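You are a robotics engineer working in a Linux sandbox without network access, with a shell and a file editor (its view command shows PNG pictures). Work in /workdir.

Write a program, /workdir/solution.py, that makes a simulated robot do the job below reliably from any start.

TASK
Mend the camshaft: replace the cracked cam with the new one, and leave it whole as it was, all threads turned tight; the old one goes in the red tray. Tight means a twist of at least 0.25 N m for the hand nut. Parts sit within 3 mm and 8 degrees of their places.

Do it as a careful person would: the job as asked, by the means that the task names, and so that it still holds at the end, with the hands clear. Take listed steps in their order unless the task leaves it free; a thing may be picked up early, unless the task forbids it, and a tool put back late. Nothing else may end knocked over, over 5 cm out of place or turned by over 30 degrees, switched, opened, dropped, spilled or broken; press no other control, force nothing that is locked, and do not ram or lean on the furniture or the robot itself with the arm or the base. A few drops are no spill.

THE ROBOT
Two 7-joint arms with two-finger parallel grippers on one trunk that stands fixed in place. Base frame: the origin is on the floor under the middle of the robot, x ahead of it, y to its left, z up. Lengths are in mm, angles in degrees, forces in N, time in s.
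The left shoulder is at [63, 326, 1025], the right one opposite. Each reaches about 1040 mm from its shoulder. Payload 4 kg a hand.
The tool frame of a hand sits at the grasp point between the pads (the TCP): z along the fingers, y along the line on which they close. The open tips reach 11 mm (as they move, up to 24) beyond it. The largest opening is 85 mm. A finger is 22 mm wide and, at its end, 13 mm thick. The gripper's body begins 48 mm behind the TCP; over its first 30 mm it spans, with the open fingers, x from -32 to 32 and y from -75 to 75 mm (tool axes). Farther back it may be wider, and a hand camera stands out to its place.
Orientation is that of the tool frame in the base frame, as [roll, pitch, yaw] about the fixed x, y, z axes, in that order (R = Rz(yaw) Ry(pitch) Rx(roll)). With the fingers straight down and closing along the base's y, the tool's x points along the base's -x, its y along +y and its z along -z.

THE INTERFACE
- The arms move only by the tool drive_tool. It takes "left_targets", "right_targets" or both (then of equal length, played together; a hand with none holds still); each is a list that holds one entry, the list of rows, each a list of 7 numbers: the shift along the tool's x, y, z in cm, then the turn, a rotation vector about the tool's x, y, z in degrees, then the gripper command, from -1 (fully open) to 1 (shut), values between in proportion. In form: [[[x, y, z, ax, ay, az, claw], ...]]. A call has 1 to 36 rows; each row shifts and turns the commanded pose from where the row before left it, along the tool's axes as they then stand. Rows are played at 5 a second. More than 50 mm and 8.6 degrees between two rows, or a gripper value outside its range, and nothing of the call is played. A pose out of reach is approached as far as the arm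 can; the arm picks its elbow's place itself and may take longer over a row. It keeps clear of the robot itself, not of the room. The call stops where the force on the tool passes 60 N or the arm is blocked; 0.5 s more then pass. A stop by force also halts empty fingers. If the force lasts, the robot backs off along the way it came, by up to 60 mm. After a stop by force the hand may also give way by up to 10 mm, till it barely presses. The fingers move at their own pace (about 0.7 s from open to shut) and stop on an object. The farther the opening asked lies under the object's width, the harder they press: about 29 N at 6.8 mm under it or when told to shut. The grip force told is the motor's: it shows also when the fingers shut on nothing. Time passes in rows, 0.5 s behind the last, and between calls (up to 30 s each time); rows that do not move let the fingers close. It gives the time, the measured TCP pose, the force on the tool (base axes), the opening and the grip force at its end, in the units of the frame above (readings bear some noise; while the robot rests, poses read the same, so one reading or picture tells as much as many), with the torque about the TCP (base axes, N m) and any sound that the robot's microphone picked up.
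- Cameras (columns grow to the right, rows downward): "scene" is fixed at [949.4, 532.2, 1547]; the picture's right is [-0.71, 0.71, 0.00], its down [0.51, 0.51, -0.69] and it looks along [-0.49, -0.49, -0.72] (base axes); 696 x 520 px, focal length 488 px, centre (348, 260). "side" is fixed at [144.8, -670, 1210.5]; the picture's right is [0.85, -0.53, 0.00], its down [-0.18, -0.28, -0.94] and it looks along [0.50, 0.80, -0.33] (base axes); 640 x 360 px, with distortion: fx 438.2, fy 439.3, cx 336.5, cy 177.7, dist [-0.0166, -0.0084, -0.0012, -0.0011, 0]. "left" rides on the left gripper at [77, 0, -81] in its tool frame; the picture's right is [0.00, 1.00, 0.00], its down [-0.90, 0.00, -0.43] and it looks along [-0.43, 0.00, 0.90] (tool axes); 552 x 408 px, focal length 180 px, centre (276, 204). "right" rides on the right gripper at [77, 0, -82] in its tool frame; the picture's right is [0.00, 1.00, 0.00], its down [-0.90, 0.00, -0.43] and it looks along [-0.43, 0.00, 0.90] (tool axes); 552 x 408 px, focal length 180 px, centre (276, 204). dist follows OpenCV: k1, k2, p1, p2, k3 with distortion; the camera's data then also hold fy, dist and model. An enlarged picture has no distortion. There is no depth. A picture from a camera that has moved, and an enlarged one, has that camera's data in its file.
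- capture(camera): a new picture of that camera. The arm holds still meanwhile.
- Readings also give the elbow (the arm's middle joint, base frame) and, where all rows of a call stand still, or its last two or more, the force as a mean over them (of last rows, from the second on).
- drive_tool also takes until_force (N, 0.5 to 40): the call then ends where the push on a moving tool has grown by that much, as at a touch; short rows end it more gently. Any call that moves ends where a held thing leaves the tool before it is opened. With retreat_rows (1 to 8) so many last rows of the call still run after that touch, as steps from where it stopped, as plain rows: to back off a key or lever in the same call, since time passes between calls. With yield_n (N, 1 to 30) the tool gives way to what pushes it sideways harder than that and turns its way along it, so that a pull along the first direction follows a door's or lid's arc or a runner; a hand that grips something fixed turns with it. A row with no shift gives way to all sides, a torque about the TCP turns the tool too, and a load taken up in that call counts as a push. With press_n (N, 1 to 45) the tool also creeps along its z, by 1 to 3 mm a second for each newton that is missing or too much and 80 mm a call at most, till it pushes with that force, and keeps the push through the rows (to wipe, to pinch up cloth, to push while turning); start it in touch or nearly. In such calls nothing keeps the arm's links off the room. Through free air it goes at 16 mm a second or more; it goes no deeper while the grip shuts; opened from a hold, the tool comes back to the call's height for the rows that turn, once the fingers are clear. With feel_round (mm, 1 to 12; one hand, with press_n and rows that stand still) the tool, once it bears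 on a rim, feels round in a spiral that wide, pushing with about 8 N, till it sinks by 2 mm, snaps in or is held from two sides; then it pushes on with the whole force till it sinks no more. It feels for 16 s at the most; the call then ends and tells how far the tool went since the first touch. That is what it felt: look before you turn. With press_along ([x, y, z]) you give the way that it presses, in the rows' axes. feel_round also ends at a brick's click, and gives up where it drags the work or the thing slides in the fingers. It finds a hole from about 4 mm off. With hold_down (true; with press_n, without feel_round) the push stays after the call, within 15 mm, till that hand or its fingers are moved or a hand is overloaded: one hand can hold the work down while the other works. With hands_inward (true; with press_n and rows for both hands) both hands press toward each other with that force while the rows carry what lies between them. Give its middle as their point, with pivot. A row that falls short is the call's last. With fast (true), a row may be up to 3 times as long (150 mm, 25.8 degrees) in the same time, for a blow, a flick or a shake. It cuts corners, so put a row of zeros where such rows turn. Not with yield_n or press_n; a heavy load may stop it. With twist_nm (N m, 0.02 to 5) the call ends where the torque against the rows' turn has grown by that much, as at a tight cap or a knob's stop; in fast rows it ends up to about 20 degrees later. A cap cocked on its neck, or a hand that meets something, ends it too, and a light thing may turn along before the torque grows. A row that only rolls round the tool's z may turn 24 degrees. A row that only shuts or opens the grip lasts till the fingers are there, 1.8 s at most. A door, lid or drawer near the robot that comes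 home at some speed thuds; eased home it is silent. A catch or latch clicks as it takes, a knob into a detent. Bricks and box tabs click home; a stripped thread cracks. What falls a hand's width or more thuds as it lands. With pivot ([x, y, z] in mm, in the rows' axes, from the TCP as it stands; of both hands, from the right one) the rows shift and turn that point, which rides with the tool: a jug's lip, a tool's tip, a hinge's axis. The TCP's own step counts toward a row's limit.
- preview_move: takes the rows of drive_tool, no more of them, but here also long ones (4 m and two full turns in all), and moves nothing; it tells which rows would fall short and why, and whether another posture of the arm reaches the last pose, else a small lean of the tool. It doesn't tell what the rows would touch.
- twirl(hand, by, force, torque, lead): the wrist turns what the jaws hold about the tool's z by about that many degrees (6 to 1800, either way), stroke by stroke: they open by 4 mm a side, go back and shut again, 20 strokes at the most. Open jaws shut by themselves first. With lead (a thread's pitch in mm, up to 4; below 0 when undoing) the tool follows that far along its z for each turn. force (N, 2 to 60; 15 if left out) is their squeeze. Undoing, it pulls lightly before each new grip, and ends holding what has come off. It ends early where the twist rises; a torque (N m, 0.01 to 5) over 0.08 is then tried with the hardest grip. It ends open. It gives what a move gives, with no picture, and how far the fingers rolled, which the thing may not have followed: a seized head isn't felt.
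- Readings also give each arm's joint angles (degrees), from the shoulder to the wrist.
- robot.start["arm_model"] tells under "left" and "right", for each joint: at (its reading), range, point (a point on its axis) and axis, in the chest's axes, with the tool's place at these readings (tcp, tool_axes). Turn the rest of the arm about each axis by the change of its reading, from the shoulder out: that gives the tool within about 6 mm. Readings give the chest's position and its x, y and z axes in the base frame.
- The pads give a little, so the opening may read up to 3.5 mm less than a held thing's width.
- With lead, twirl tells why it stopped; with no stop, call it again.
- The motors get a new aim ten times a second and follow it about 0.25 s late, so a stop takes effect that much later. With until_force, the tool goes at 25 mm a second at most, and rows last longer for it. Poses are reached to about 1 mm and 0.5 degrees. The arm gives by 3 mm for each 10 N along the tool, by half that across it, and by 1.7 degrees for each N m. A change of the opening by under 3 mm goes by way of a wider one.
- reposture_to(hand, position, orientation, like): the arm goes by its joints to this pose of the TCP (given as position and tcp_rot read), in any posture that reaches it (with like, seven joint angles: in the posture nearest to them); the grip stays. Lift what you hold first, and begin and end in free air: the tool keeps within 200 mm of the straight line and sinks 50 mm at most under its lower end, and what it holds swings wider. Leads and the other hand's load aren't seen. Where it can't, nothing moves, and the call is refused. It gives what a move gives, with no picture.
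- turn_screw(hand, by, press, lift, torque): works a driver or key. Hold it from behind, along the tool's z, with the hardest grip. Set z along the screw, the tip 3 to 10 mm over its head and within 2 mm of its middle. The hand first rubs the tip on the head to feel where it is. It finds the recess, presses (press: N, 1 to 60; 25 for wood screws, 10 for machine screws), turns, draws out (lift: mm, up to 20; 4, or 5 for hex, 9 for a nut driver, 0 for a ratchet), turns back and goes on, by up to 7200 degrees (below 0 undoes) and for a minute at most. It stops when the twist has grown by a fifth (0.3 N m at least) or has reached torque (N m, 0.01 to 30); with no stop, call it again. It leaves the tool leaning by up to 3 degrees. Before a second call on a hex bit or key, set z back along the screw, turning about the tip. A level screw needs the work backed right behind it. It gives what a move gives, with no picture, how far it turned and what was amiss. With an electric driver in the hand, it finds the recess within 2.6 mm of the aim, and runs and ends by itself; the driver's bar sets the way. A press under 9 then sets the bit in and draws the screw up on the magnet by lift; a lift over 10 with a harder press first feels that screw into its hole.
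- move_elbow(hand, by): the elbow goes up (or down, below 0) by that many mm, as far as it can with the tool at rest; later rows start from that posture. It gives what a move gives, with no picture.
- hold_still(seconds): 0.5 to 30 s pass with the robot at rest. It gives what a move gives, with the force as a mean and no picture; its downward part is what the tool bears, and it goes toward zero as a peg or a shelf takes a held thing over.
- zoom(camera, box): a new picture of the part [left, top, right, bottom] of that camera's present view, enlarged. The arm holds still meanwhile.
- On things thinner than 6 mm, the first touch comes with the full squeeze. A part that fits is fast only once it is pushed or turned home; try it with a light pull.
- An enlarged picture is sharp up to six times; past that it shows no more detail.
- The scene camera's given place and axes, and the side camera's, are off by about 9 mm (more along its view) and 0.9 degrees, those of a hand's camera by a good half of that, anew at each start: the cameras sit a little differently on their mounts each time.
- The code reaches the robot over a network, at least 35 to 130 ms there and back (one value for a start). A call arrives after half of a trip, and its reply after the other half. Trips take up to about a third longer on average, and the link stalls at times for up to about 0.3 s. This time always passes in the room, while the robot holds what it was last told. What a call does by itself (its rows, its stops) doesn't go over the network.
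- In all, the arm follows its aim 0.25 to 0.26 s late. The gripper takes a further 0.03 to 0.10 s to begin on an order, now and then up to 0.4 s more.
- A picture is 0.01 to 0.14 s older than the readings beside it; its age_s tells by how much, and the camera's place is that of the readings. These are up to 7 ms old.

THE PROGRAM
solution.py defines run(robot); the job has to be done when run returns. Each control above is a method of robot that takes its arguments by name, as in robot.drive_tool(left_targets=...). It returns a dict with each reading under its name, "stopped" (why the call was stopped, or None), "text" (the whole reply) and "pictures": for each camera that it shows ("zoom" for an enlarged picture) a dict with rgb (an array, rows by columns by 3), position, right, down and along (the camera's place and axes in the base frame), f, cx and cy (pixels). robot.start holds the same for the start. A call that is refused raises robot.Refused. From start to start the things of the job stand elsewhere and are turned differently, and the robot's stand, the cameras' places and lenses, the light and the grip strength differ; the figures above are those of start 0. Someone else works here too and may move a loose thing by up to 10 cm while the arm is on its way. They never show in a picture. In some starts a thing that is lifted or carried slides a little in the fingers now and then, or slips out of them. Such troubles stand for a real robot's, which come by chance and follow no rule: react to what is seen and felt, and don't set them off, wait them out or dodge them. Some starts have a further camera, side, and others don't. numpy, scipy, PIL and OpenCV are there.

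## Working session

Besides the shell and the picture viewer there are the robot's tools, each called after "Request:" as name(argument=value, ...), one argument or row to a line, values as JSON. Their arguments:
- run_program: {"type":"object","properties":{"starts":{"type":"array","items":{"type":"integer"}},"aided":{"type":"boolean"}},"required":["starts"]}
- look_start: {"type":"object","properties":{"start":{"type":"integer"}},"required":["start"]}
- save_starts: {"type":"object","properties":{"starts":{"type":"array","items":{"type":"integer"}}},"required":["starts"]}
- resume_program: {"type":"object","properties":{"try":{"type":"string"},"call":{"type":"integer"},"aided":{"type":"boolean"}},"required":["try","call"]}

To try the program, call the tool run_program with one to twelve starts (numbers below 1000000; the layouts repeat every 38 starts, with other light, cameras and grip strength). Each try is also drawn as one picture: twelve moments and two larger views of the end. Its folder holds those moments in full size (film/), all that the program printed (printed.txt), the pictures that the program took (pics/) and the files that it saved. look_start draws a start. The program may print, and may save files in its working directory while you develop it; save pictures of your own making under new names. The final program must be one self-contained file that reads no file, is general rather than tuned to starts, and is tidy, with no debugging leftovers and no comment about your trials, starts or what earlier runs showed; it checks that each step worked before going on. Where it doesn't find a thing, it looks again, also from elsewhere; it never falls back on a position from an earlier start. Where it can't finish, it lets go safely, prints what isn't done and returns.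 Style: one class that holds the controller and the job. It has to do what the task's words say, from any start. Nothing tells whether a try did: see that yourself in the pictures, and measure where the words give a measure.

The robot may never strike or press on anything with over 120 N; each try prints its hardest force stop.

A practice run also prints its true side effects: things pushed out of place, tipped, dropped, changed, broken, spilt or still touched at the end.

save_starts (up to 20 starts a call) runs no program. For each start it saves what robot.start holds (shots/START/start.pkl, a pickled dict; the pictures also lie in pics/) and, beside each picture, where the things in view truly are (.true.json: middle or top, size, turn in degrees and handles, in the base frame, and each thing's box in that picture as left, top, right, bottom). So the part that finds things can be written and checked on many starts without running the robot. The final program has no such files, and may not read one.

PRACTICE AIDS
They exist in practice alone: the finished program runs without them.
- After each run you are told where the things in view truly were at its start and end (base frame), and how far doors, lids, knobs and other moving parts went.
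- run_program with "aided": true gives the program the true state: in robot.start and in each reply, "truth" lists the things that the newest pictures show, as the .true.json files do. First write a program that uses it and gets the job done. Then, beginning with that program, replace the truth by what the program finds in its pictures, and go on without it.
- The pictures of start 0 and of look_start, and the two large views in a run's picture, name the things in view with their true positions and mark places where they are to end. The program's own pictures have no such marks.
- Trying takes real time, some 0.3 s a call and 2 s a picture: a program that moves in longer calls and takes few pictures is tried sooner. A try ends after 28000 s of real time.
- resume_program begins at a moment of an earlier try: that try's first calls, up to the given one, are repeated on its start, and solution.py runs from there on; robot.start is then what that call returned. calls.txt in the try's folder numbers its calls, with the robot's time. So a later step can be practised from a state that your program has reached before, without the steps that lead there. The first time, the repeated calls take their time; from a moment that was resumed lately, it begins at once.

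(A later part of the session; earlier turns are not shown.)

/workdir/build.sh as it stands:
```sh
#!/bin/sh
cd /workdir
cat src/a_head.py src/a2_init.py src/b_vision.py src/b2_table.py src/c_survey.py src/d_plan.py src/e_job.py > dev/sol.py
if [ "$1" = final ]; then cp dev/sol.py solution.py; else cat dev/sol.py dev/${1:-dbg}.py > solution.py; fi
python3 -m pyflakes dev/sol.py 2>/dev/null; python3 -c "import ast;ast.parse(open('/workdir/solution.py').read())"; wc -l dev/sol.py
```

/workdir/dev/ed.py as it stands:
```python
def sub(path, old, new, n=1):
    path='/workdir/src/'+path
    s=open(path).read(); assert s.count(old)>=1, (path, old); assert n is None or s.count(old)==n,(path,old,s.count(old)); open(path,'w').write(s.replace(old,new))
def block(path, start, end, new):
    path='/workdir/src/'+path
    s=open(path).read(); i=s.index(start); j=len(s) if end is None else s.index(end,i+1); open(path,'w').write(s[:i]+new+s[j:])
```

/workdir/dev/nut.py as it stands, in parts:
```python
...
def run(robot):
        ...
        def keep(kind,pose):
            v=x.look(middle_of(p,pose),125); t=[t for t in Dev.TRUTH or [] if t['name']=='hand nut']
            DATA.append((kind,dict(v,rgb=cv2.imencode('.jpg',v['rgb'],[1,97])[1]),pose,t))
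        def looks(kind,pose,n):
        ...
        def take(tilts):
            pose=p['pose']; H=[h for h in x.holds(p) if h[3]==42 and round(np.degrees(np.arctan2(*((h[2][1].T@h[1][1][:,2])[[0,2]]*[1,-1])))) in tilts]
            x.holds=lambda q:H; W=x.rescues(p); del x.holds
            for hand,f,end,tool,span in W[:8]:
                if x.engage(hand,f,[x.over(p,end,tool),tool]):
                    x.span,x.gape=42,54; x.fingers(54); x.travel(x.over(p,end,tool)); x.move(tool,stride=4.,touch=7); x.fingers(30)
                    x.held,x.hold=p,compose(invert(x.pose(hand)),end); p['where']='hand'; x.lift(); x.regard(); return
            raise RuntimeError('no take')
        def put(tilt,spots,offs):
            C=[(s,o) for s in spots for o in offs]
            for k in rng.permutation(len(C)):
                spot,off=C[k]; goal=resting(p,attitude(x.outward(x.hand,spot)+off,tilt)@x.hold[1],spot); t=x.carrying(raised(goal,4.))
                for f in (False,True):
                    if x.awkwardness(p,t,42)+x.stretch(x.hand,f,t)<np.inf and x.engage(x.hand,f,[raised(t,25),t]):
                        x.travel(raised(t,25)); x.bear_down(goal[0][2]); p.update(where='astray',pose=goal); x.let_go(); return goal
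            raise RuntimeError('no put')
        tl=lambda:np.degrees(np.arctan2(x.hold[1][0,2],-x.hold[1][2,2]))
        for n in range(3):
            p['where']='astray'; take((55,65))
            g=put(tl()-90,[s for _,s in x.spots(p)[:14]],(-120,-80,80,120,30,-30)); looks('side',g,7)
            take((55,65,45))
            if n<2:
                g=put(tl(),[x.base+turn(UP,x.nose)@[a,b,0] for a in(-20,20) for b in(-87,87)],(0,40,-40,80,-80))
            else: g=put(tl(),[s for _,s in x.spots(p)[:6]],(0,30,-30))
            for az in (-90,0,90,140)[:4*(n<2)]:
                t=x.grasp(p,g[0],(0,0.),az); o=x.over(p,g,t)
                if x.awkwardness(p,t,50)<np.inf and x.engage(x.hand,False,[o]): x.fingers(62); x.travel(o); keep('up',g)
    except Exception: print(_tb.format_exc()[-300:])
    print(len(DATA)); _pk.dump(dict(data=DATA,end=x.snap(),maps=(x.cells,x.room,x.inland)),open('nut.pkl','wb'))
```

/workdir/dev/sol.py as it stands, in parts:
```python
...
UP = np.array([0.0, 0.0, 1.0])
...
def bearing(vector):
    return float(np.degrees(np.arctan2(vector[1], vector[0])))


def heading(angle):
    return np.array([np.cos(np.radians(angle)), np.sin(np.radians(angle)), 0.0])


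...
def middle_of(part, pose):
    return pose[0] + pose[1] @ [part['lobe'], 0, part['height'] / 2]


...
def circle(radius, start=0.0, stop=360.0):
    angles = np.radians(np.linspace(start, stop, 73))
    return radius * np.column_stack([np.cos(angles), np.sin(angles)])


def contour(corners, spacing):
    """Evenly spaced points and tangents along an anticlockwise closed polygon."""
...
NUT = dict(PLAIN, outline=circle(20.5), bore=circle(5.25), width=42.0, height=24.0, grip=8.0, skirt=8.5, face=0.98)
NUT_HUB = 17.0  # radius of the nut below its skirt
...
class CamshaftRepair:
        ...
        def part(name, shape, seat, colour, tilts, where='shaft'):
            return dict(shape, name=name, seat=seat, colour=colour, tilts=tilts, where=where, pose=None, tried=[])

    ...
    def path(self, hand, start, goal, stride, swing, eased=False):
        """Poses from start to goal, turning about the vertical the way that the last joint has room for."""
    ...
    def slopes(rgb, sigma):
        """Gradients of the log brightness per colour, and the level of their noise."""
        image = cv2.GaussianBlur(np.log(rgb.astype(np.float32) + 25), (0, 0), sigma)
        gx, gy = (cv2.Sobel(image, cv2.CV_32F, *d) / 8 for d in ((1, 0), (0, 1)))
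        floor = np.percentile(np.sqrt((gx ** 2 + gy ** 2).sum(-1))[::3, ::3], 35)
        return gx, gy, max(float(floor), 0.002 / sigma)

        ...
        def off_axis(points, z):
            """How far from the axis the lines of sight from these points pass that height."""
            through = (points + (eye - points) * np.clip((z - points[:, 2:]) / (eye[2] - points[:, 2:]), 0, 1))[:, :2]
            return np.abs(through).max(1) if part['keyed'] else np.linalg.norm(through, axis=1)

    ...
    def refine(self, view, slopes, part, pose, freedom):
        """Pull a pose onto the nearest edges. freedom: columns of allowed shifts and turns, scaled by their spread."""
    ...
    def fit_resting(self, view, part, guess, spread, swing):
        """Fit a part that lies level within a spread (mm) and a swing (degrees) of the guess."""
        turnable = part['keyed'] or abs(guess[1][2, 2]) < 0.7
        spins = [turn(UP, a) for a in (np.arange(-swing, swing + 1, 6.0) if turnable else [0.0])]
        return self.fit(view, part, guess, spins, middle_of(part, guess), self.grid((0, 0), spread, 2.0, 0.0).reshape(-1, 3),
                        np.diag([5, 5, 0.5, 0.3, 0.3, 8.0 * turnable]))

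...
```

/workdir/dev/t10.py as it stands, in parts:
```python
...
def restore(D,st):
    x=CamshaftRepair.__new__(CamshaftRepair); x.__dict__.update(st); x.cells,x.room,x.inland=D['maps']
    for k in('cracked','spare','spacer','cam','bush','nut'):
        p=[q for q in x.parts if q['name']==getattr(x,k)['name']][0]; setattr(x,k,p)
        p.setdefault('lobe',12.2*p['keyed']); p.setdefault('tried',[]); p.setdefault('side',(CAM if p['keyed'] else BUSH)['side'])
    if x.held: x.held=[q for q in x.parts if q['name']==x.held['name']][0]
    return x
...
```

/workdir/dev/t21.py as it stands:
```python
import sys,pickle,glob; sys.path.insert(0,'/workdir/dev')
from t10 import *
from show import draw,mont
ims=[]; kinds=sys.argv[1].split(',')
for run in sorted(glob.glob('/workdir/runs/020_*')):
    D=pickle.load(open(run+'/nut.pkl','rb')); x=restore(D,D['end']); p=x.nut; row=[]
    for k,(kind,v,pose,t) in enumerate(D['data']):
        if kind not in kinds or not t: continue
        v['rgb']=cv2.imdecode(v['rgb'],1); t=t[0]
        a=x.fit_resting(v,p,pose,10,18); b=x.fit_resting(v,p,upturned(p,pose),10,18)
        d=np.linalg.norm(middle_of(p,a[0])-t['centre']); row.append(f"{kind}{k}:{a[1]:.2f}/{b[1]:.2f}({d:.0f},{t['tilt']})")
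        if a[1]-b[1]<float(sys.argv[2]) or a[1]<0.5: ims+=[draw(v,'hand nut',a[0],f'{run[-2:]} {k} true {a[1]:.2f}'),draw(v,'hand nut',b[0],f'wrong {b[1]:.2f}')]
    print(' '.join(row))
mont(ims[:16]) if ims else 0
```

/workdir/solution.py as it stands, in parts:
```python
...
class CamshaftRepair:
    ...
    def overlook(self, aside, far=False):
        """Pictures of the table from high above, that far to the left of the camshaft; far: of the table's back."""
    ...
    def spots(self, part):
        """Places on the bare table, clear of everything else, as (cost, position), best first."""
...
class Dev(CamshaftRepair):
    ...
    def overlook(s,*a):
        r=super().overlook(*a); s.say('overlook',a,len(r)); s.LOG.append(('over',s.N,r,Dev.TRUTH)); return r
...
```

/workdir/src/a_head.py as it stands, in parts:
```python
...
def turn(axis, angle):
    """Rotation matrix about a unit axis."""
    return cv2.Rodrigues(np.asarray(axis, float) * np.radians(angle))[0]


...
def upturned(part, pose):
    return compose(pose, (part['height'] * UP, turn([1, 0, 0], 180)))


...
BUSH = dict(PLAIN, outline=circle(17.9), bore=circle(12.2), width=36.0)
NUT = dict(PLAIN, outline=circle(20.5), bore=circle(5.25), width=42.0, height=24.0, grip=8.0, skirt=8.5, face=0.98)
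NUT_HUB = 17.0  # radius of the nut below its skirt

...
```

View /workdir/dev/m.png

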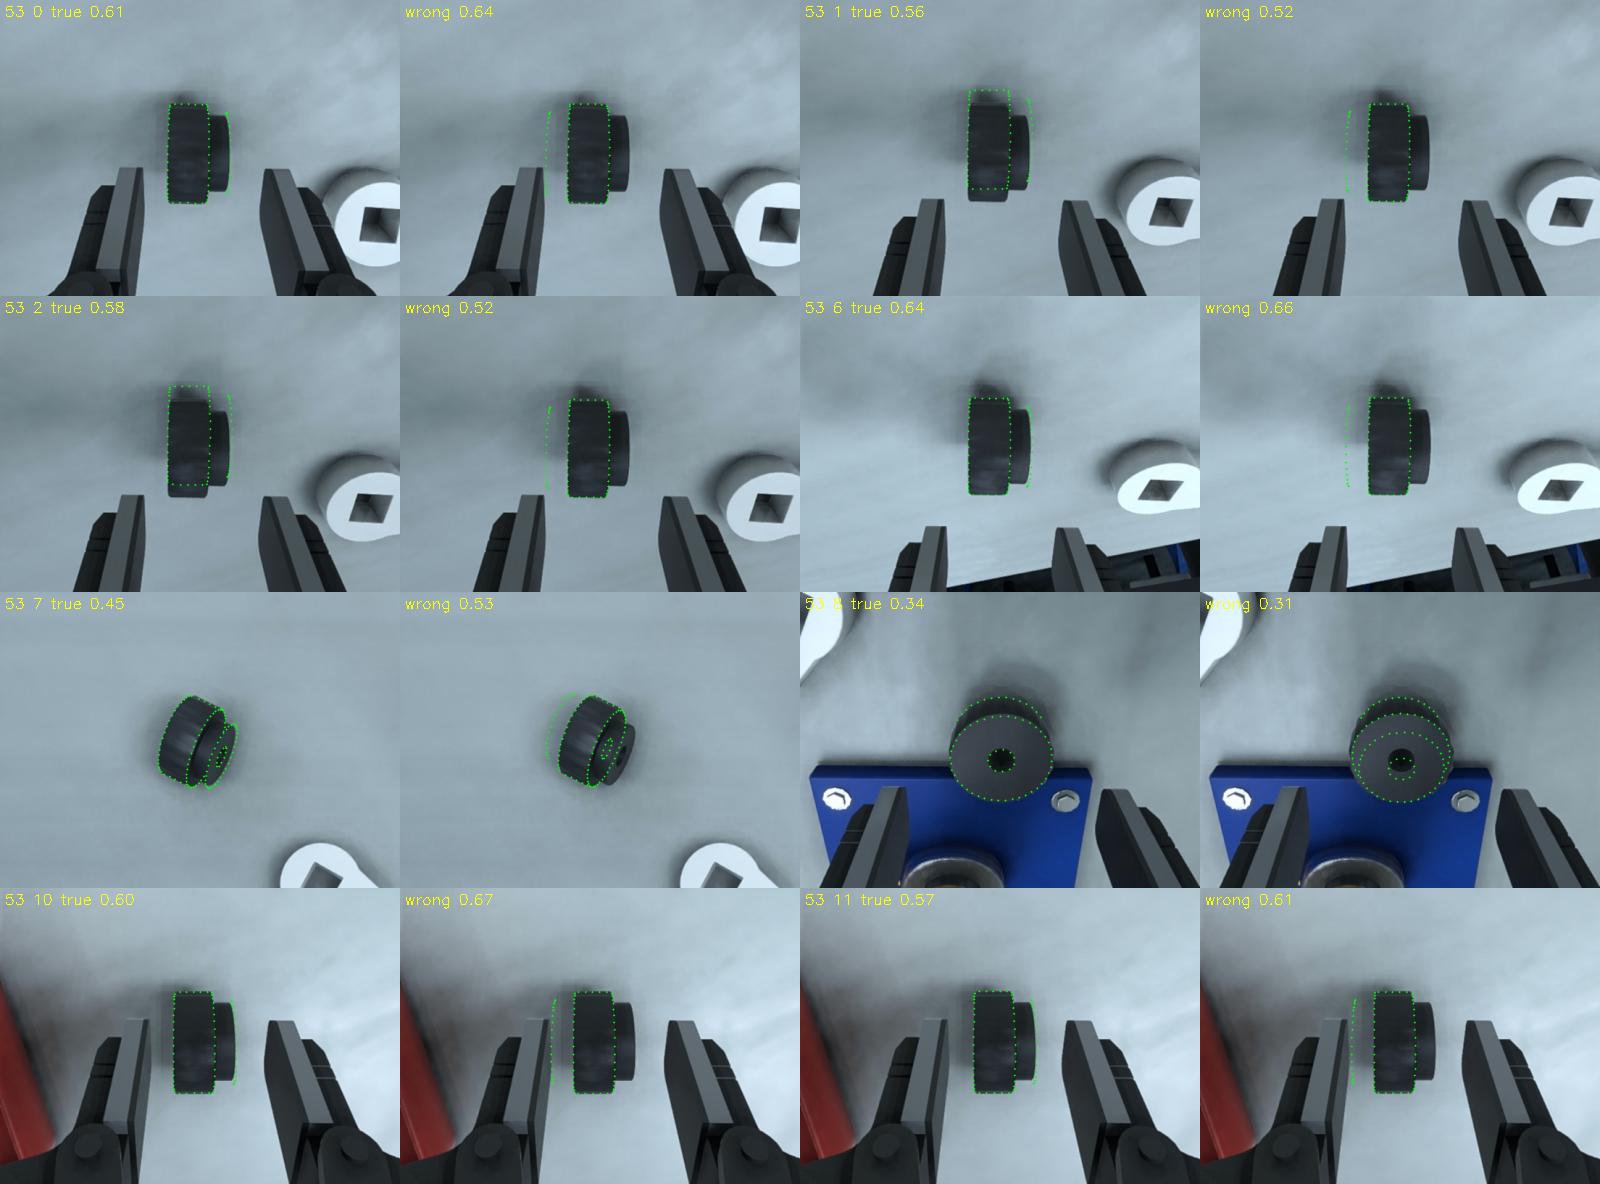

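```bash
cd /workdir && python3 - <<'E'
import sys; sys.path.insert(0,'dev')
from ed import *
block('b_vision.py',"        if part['skirt']:\n            hub, hub_way","        return tuple(np.vstack",'''        grazed = np.flatnonzero(turned * np.roll(turned, 1) < 0) if abs(pose[1][2, 2]) < 0.7 else []
        heights = np.arange(spacing / 2, top[2], spacing)[:, None] * UP
        lines += [(rim[k] + heights, UP + 0 * heights, heights[:, 2] > part['skirt']) for k in grazed]
        if part['skirt']:
            hub, hub_way = contour(circle(NUT_HUB), spacing)
            lines.append((hub, hub_way, under | ((off_axis(hub, part['skirt']) > 22) & (hub @ eye > 300))))
            for side in (NUT_HUB * heading(bearing(rim[k])) + heights for k in grazed):
                shown = (eye[2] < part['skirt']) | (off_axis(side, part['skirt']) > 22)
                lines.append((side, UP + 0 * side, shown & (side[:, 2] < part['skirt'])))
''')
E
./build.sh; cat > dev/t22.py <<'E'
import sys,pickle,glob,itertools; sys.path.insert(0,'/workdir/dev')
from t10 import *
import sol
from multiprocessing import Pool
DS=[]
for run in sorted(glob.glob('/workdir/runs/020_*')):
    D=pickle.load(open(run+'/nut.pkl','rb')); x=restore(D,D['end'])
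    for k,(kind,v,pose,t) in enumerate(D['data']):
        if not t or (kind=='sidee' and k%3): continue
        v['rgb']=cv2.imdecode(v['rgb'],1); sc=v['f']/np.linalg.norm(pose[0]-v['eye'])
        g=x.fit_resting(v,dict(x.nut),(pose[0]+t[0]['centre']-middle_of(NUT,pose),pose[1]),2,18)[0]
        DS.append((x,kind,v,g,x.slopes(v['rgb'],max(.15*sc,.8))))
def ev(P):
    hub,skirt,r,face,h=P; sol.NUT_HUB=hub; p=dict(NUT,skirt=skirt,outline=circle(r),face=face,height=h); Q={}
    for x,kind,v,g,sl in DS: Q.setdefault(kind,[]).append(x.refine(v,sl,p,g,np.diag([5,5,1.5,1.,1.,8.]))[1])
    return {k:round(float(np.mean(q)),3) for k,q in Q.items()}
base=[16,8.2,20.5,0.98,24]
for i,vals in enumerate([(15,15.5,16,16.5,17),(7.5,8,8.5,9),(20.25,20.5,20.75,21),(0.96,0.98,1.0),(23.5,24,24.5)]):
    for val in vals:
        P=list(base); P[i]=val; print(P,ev(P),flush=True)
E
timeout 550 python3 dev/t22.py
```

```text
1466 dev/sol.py
[15, 8.2, 20.5, 0.98, 24] {'sidee': 0.613, 'side': 0.66, 'sideo': 0.591, 'up': 0.608}
[15.5, 8.2, 20.5, 0.98, 24] {'sidee': 0.685, 'side': 0.676, 'sideo': 0.638, 'up': 0.608}
[16, 8.2, 20.5, 0.98, 24] {'sidee': 0.669, 'side': 0.659, 'sideo': 0.602, 'up': 0.608}
[16.5, 8.2, 20.5, 0.98, 24] {'sidee': 0.575, 'side': 0.621, 'sideo': 0.539, 'up': 0.608}
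[17, 8.2, 20.5, 0.98, 24] {'sidee': 0.535, 'side': 0.608, 'sideo': 0.516, 'up': 0.608}
[16, 7.5, 20.5, 0.98, 24] {'sidee': 0.608, 'side': 0.612, 'sideo': 0.549, 'up': 0.586}
[16, 8, 20.5, 0.98, 24] {'sidee': 0.668, 'side': 0.652, 'sideo': 0.598, 'up': 0.601}
[16, 8.5, 20.5, 0.98, 24] {'sidee': 0.64, 'side': 0.659, 'sideo': 0.586, 'up': 0.616}
[16, 9, 20.5, 0.98, 24] {'sidee': 0.563, 'side': 0.642, 'sideo': 0.545, 'up': 0.629}
[16, 8.2, 20.25, 0.98, 24] {'sidee': 0.618, 'side': 0.626, 'sideo': 0.57, 'up': 0.579}
[16, 8.2, 20.5, 0.98, 24] {'sidee': 0.669, 'side': 0.659, 'sideo': 0.602, 'up': 0.608}
[16, 8.2, 20.75, 0.98, 24] {'sidee': 0.729, 'side': 0.675, 'sideo': 0.593, 'up': 0.605}
[16, 8.2, 21, 0.98, 24] {'sidee': 0.731, 'side': 0.663, 'sideo': 0.52, 'up': 0.576}
[16, 8.2, 20.5, 0.96, 24] {'sidee': 0.678, 'side': 0.625, 'sideo': 0.601, 'up': 0.524}
[16, 8.2, 20.5, 0.98, 24] {'sidee': 0.669, 'side': 0.659, 'sideo': 0.602, 'up': 0.608}
[16, 8.2, 20.5, 1.0, 24] {'sidee': 0.656, 'side': 0.635, 'sideo': 0.581, 'up': 0.626}
[16, 8.2, 20.5, 0.98, 23.5] {'sidee': 0.681, 'side': 0.684, 'sideo': 0.598, 'up': 0.622}
[16, 8.2, 20.5, 0.98, 24] {'sidee': 0.669, 'side': 0.659, 'sideo': 0.602, 'up': 0.608}
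[16, 8.2, 20.5, 0.98, 24.5] {'sidee': 0.582, 'side': 0.6, 'sideo': 0.539, 'up': 0.593}
```

```bash
cd /workdir && python3 - <<'E'
import sys; sys.path.insert(0,'dev')
from ed import *
sub('a_head.py','outline=circle(20.5), bore=circle(5.25), width=42.0, height=24.0, grip=8.0, skirt=8.5','outline=circle(20.7), bore=circle(5.25), width=42.0, height=24.0, grip=8.0, skirt=8.4')
sub('a_head.py','NUT_HUB = 17.0','NUT_HUB = 15.7')
sub('b_vision.py','(hub @ eye > 300)','(hub @ eye > NUT_HUB ** 2)')
s=open('dev/t10.py').read()
s=s.replace("    if x.held: x.held","    x.nut.update(NUT)\n    if x.held: x.held")
open('dev/t10.py','w').write(s)
s=open('dev/nut.py').read()
i=s.index("        for n in range(3):"); j=s.index("    except Exception")
s=s[:i]+'''        p['where']='astray'; take((55,65))
        g=put(tl()-90,[s for _,s in x.spots(p)[:14]],(-120,-80,80,120,30,-30)); p['pose']=upturned(p,g)
        for n in range(5):
            take((55,65,45) if n==0 else (15,30,0))
            if n%2: g=put(tl(),[x.base+turn(UP,x.nose)@[a,b,0] for a in(-20,20) for b in(-88,88)],(0,40,-40,80,-80))
            else: g=put(tl(),[s for _,s in x.spots(p)[:16]],(0,30,-30))
            looks('inv',upturned(p,g),3); x.overlook(rng.choice([-200,200])); keep('invo',upturned(p,g)); p['pose']=g
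'''+s[j:]
open('dev/nut2.py','w').write(s)
E
./build.sh; python3 dev/t21.py up,side,sidee,sideo 0.08; cat dev/nut2.py >> solution.py
```

```text
1466 dev/sol.py
sidee0:0.73/0.56(1,90) sidee1:0.66/0.50(1,90) sidee2:0.65/0.48(1,90) side3:0.57/0.38(1,90) side4:0.54/0.41(1,90) side5:0.60/0.39(1,90) sidee6:0.72/0.51(1,90) sideo7:0.54/0.46(1,90) up8:0.39/0.27(1,3) side9:0.50/0.41(1,90) sidee10:0.73/0.59(2,90) sidee11:0.72/0.58(2,90) sidee12:0.72/0.58(2,90) sidee13:0.70/0.59(2,90) sidee14:0.71/0.56(2,90) sidee15:0.71/0.56(2,90) sideo16:0.62/0.48(1,90)
sidee0:0.75/0.58(1,90) side1:0.68/0.33(1,90) sidee2:0.72/0.51(1,90) sidee3:0.74/0.55(1,90) side4:0.65/0.40(1,90) sidee5:0.72/0.57(0,90) side6:0.64/0.38(1,90) sideo7:0.64/0.36(2,90) up8:0.62/0.27(1,0) sidee9:0.75/0.56(0,90) sidee10:0.75/0.57(0,90) sidee11:0.71/0.55(1,90) sidee12:0.72/0.51(1,90) sidee13:0.76/0.57(1,90) sidee14:0.76/0.60(1,90) sidee15:0.76/0.61(1,90) sideo16:0.54/0.43(1,90) up17:0.62/0.27(1,0) side18:0.56/0.42(1,90) sidee19:0.75/0.61(1,90) side20:0.58/0.32(0,90) sidee21:0.72/0.55(1,90) sidee22:0.71/0.54(1,90) sidee23:0.71/0.55(1,90) sidee24:0.72/0.58(1,90) sideo25:0.63/0.46(1,90)
sidee0:0.79/0.54(1,90) side1:0.61/0.39(2,90) sidee2:0.78/0.53(1,90) sidee3:0.79/0.53(1,90) sidee4:0.79/0.52(1,90) sidee5:0.80/0.53(1,90) sidee6:0.77/0.45(2,90) sideo7:0.66/0.29(1,90) up8:0.66/0.32(3,0) sidee9:0.74/0.53(3,90) side10:0.63/0.40(4,90) side11:0.69/0.40(4,90) side12:0.78/0.51(3,90) side13:0.71/0.43(3,90) sidee14:0.73/0.51(3,90) sidee15:0.77/0.51(2,90) sideo16:0.61/0.54(2,90) up17:0.46/0.30(3,3) sidee18:0.76/0.57(1,90) sidee19:0.75/0.56(2,90) side20:0.68/0.36(1,90) sidee21:0.78/0.63(1,90) sidee22:0.79/0.59(1,90) sidee23:0.79/0.59(1,90) sidee24:0.67/0.55(2,90) sideo25:0.61/0.53(1,90)
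```

Request:
run_program(
  starts=[63,65,67],
  aided=true,
)

```text
start 63: the program ran to its end; ended at 393 s after 83 calls; force stops 0; side effects: shaft nut on the floor; picture: runs/021_start63/film.png
truly, at the start (base frame, mm): cam middle [537.0, 249.0, 748.0], turned -62.0 degrees; spacer tube middle [585.0, 100.0, 816.0], turned -90.0 degrees; cam middle [573.0, 100.0, 854.0], turned -90.0 degrees; bearing bush middle [585.0, 100.0, 870.0], turned -90.0 degrees; hand nut middle [585.0, 100.0, 890.0], turned -90.0 degrees; cracked cam middle [573.0, 100.0, 778.0], turned -90.0 degrees; worn tray top [616.0, -172.0, 744.0], turned -63.0 degrees; red tray middle [616.0, -172.0, 757.0], turned -63.0 degrees
truly, at the end (base frame, mm): cam middle [537.0, 249.0, 748.0], turned -62.0 degrees; spacer tube middle [585.0, 100.0, 816.0], turned -90.0 degrees; cam middle [573.0, 100.0, 854.0], turned -90.0 degrees; bearing bush middle [585.0, 100.0, 870.0], turned -90.0 degrees; hand nut middle [232.0, -163.0, 12.0], turned 136.0 degrees; cracked cam middle [573.0, 100.0, 778.0], turned -90.0 degrees; worn tray top [616.0, -172.0, 744.0], turned -63.0 degrees
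 File "solution.py", line 264, in follow
    self.check_hold(str(reply['stopped']))
    ~~~~~~~~~~~~~~~^^^^^^^^^^^^^^^^^^^^^^^
  File "solution.py", line 298, in check_hold
    raise RuntimeError(f"the {part['name']} slipped out of the fingers")
RuntimeError: the hand nut slipped out of the fingers

0

start 65: the program ran to its end; ended at 841 s after 315 calls; force stops 0; side effects: none; picture: runs/021_start65/film.png
truly, at the start (base frame, mm): cam middle [705.0, 178.0, 748.0], turned -169.0 degrees; spacer tube middle [635.0, 50.0, 816.0], turned -90.0 degrees; cam middle [623.0, 50.0, 854.0], turned -90.0 degrees; bearing bush middle [635.0, 50.0, 870.0], turned -90.0 degrees; hand nut middle [635.0, 50.0, 890.0], turned -90.0 degrees; cracked cam middle [623.0, 50.0, 778.0], turned -90.0 degrees; worn tray top [610.0, -207.0, 744.0], turned -91.0 degrees; red tray middle [610.0, -207.0, 757.0], turned -91.0 degrees
truly, at the end (base frame, mm): cam middle [705.0, 178.0, 748.0], turned -169.0 degrees; spacer tube middle [635.0, 50.0, 816.0], turned -90.0 degrees; cam middle [623.0, 50.0, 854.0], turned -90.0 degrees; bearing bush middle [635.0, 50.0, 870.0], turned -90.0 degrees; hand nut middle [756.0, -189.0, 752.0], turned -134.0 degrees; cracked cam middle [623.0, 50.0, 778.0], turned -90.0 degrees; worn tray top [610.0, -207.0, 744.0], turned -91.0 degrees; red tray middle [610.0, -207.0, 757.0], turned -91.0 degrees
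25

start 67: the program ran to its end; ended at 421 s after 91 calls; force stops 0; side effects: none; picture: runs/021_start67/film.png
truly, at the start (base frame, mm): cam middle [483.0, 258.0, 748.0], turned 131.0 degrees; spacer tube middle [535.0, 100.0, 816.0], turned -90.0 degrees; cam middle [523.0, 100.0, 854.0], turned -90.0 degrees; bearing bush middle [535.0, 100.0, 870.0], turned -90.0 degrees; hand nut middle [535.0, 100.0, 890.0], turned -90.0 degrees; cracked cam middle [523.0, 100.0, 778.0], turned -90.0 degrees; worn tray top [552.0, -227.0, 744.0], turned -110.0 degrees; red tray middle [552.0, -227.0, 757.0], turned -110.0 degrees
truly, at the end (base frame, mm): cam middle [483.0, 258.0, 748.0], turned 131.0 degrees; spacer tube middle [535.0, 100.0, 816.0], turned -90.0 degrees; cam middle [523.0, 100.0, 854.0], turned -90.0 degrees; bearing bush middle [535.0, 100.0, 870.0], turned -90.0 degrees; hand nut middle [680.0, 99.0, 761.0], turned -51.0 degrees; cracked cam middle [523.0, 100.0, 778.0], turned -90.0 degrees; worn tray top [552.0, -227.0, 744.0], turned -110.0 degrees; camshaft leaflet middle [804.0, 339.0, 873.0], turned -72.0 degrees; red tray middle [552.0, -227.0, 757.0], turned -110.0 degrees
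Traceback (most recent call last):
  File "solution.py", line 1611, in run
    take((55,65,45) if n==0 else (15,30,0))
    ~~~~^^^^^^^^^^^^^^^^^^^^^^^^^^^^^^^^^^^
  File "solution.py", line 1598, in take
    raise RuntimeError('no take')
RuntimeError: no take

0
```

```bash
cd /workdir && tail -22 runs/021_start63/trace.txt | cut -c1-200; sed -i 's#runs/020_\*#runs/02[01]_*#' dev/t21.py; python3 dev/t21.py inv,invo 0.1 | grep .
```

```text
[67 #37] tray (array([  32., -276.,    0.]), 117)
[67 #38] sight new cam None q 0.72 [-35.9 154.6  -0. ] shift [ 0.1 -1.4 -0. ] axis [-0.0, -0.0, 1.0]
[67 #38] == transfer hand nut shaft -> table [  0.   0. 138.] 180
[67 #39] engage left False True
[67 #39] pick hand nut z [0.0, 0.0, -1.0] az -20 42.0
[171 #43] twirl -720 left -720.0 None [585.  100.2 911.6] 61.6 
[240 #47] twirl -720 left -720.0 None [585.1 100.2 914.1] 60.8 
[310 #51] twirl -720 left -720.0 None [585.5  99.8 917. ] 60.8 
[327 #55] twirl -720 left -180.0 it has come off its thread and is still held [584.4  99.9 921.1] 40.8 
[329 #57]   still [ 0.1  0.1 -0.5]
[331 #58] slide to 168.0 True [ -0.2   0.  168.4]
[336 #59] picked True 40.8 36.4 [22.9, 40.5, -1.5, 67.6, 1.3, 71.8, -18.6]
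[336 #59] lay table [ 60. 144.   0.] -170 1.0
[345 #62] fit_held hand nut q 0.75 shift [ 1.  -0.7 -0.2] rot [ 0.  0. -0.]
[350 #64]   stop stopped in row 12 (left hand): TOUCH [643.9 244.9 769.2] [-0.3, 0.0, 1.2] 40.8 
[350 #64] bear_down 0.0 rests at -0.9
[354 #67] sight hand nut table q 0.69 [ 60.1 144.3  -0.2] shift [ 0.1  0.3 -0.2] axis [0.0, -0.0, 1.0]
[354 #68] engage left False True
[377 #75] fit_held hand nut q 0.75 shift [ 0.8  0.7 -1.3] rot [-0.1 -0.  -0. ]
[384 #80] REFUSED reposture_to it found no way there; nothing moved
[384 #81] engage left False True
[392 #82]   stop stopped in row 15 (left hand): the held thing left the tool [602.1 410.3 882.4] [0.2, -2.0, -2.3] 29.9 thud, thud
inv0:0.58/0.26(2,180) inv1:0.60/0.26(3,180) inv2:0.57/0.28(3,180) invo3:0.47/0.38(2,180) invo4:0.49/0.38(2,180) inv5:0.57/0.32(3,180) inv6:0.55/0.27(3,180) inv7:0.55/0.26(3,180) invo8:0.50/0.43(2,180) invo9:0.47/0.40(3,180) inv10:0.57/0.27(2,180) inv11:0.65/0.27(2,180) inv12:0.61/0.28(3,180) invo13:0.42/0.36(1,180) invo14:0.45/0.38(2,180) inv15:0.53/0.28(3,180) inv16:0.55/0.30(3,180) inv17:0.56/0.28(4,180) invo18:0.48/0.42(2,180) invo19:0.45/0.43(2,180) inv20:0.55/0.30(3,180) inv21:0.58/0.30(2,180) inv22:0.60/0.30(3,180) invo23:0.47/0.37(2,180) invo24:0.47/0.39(2,180)
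```

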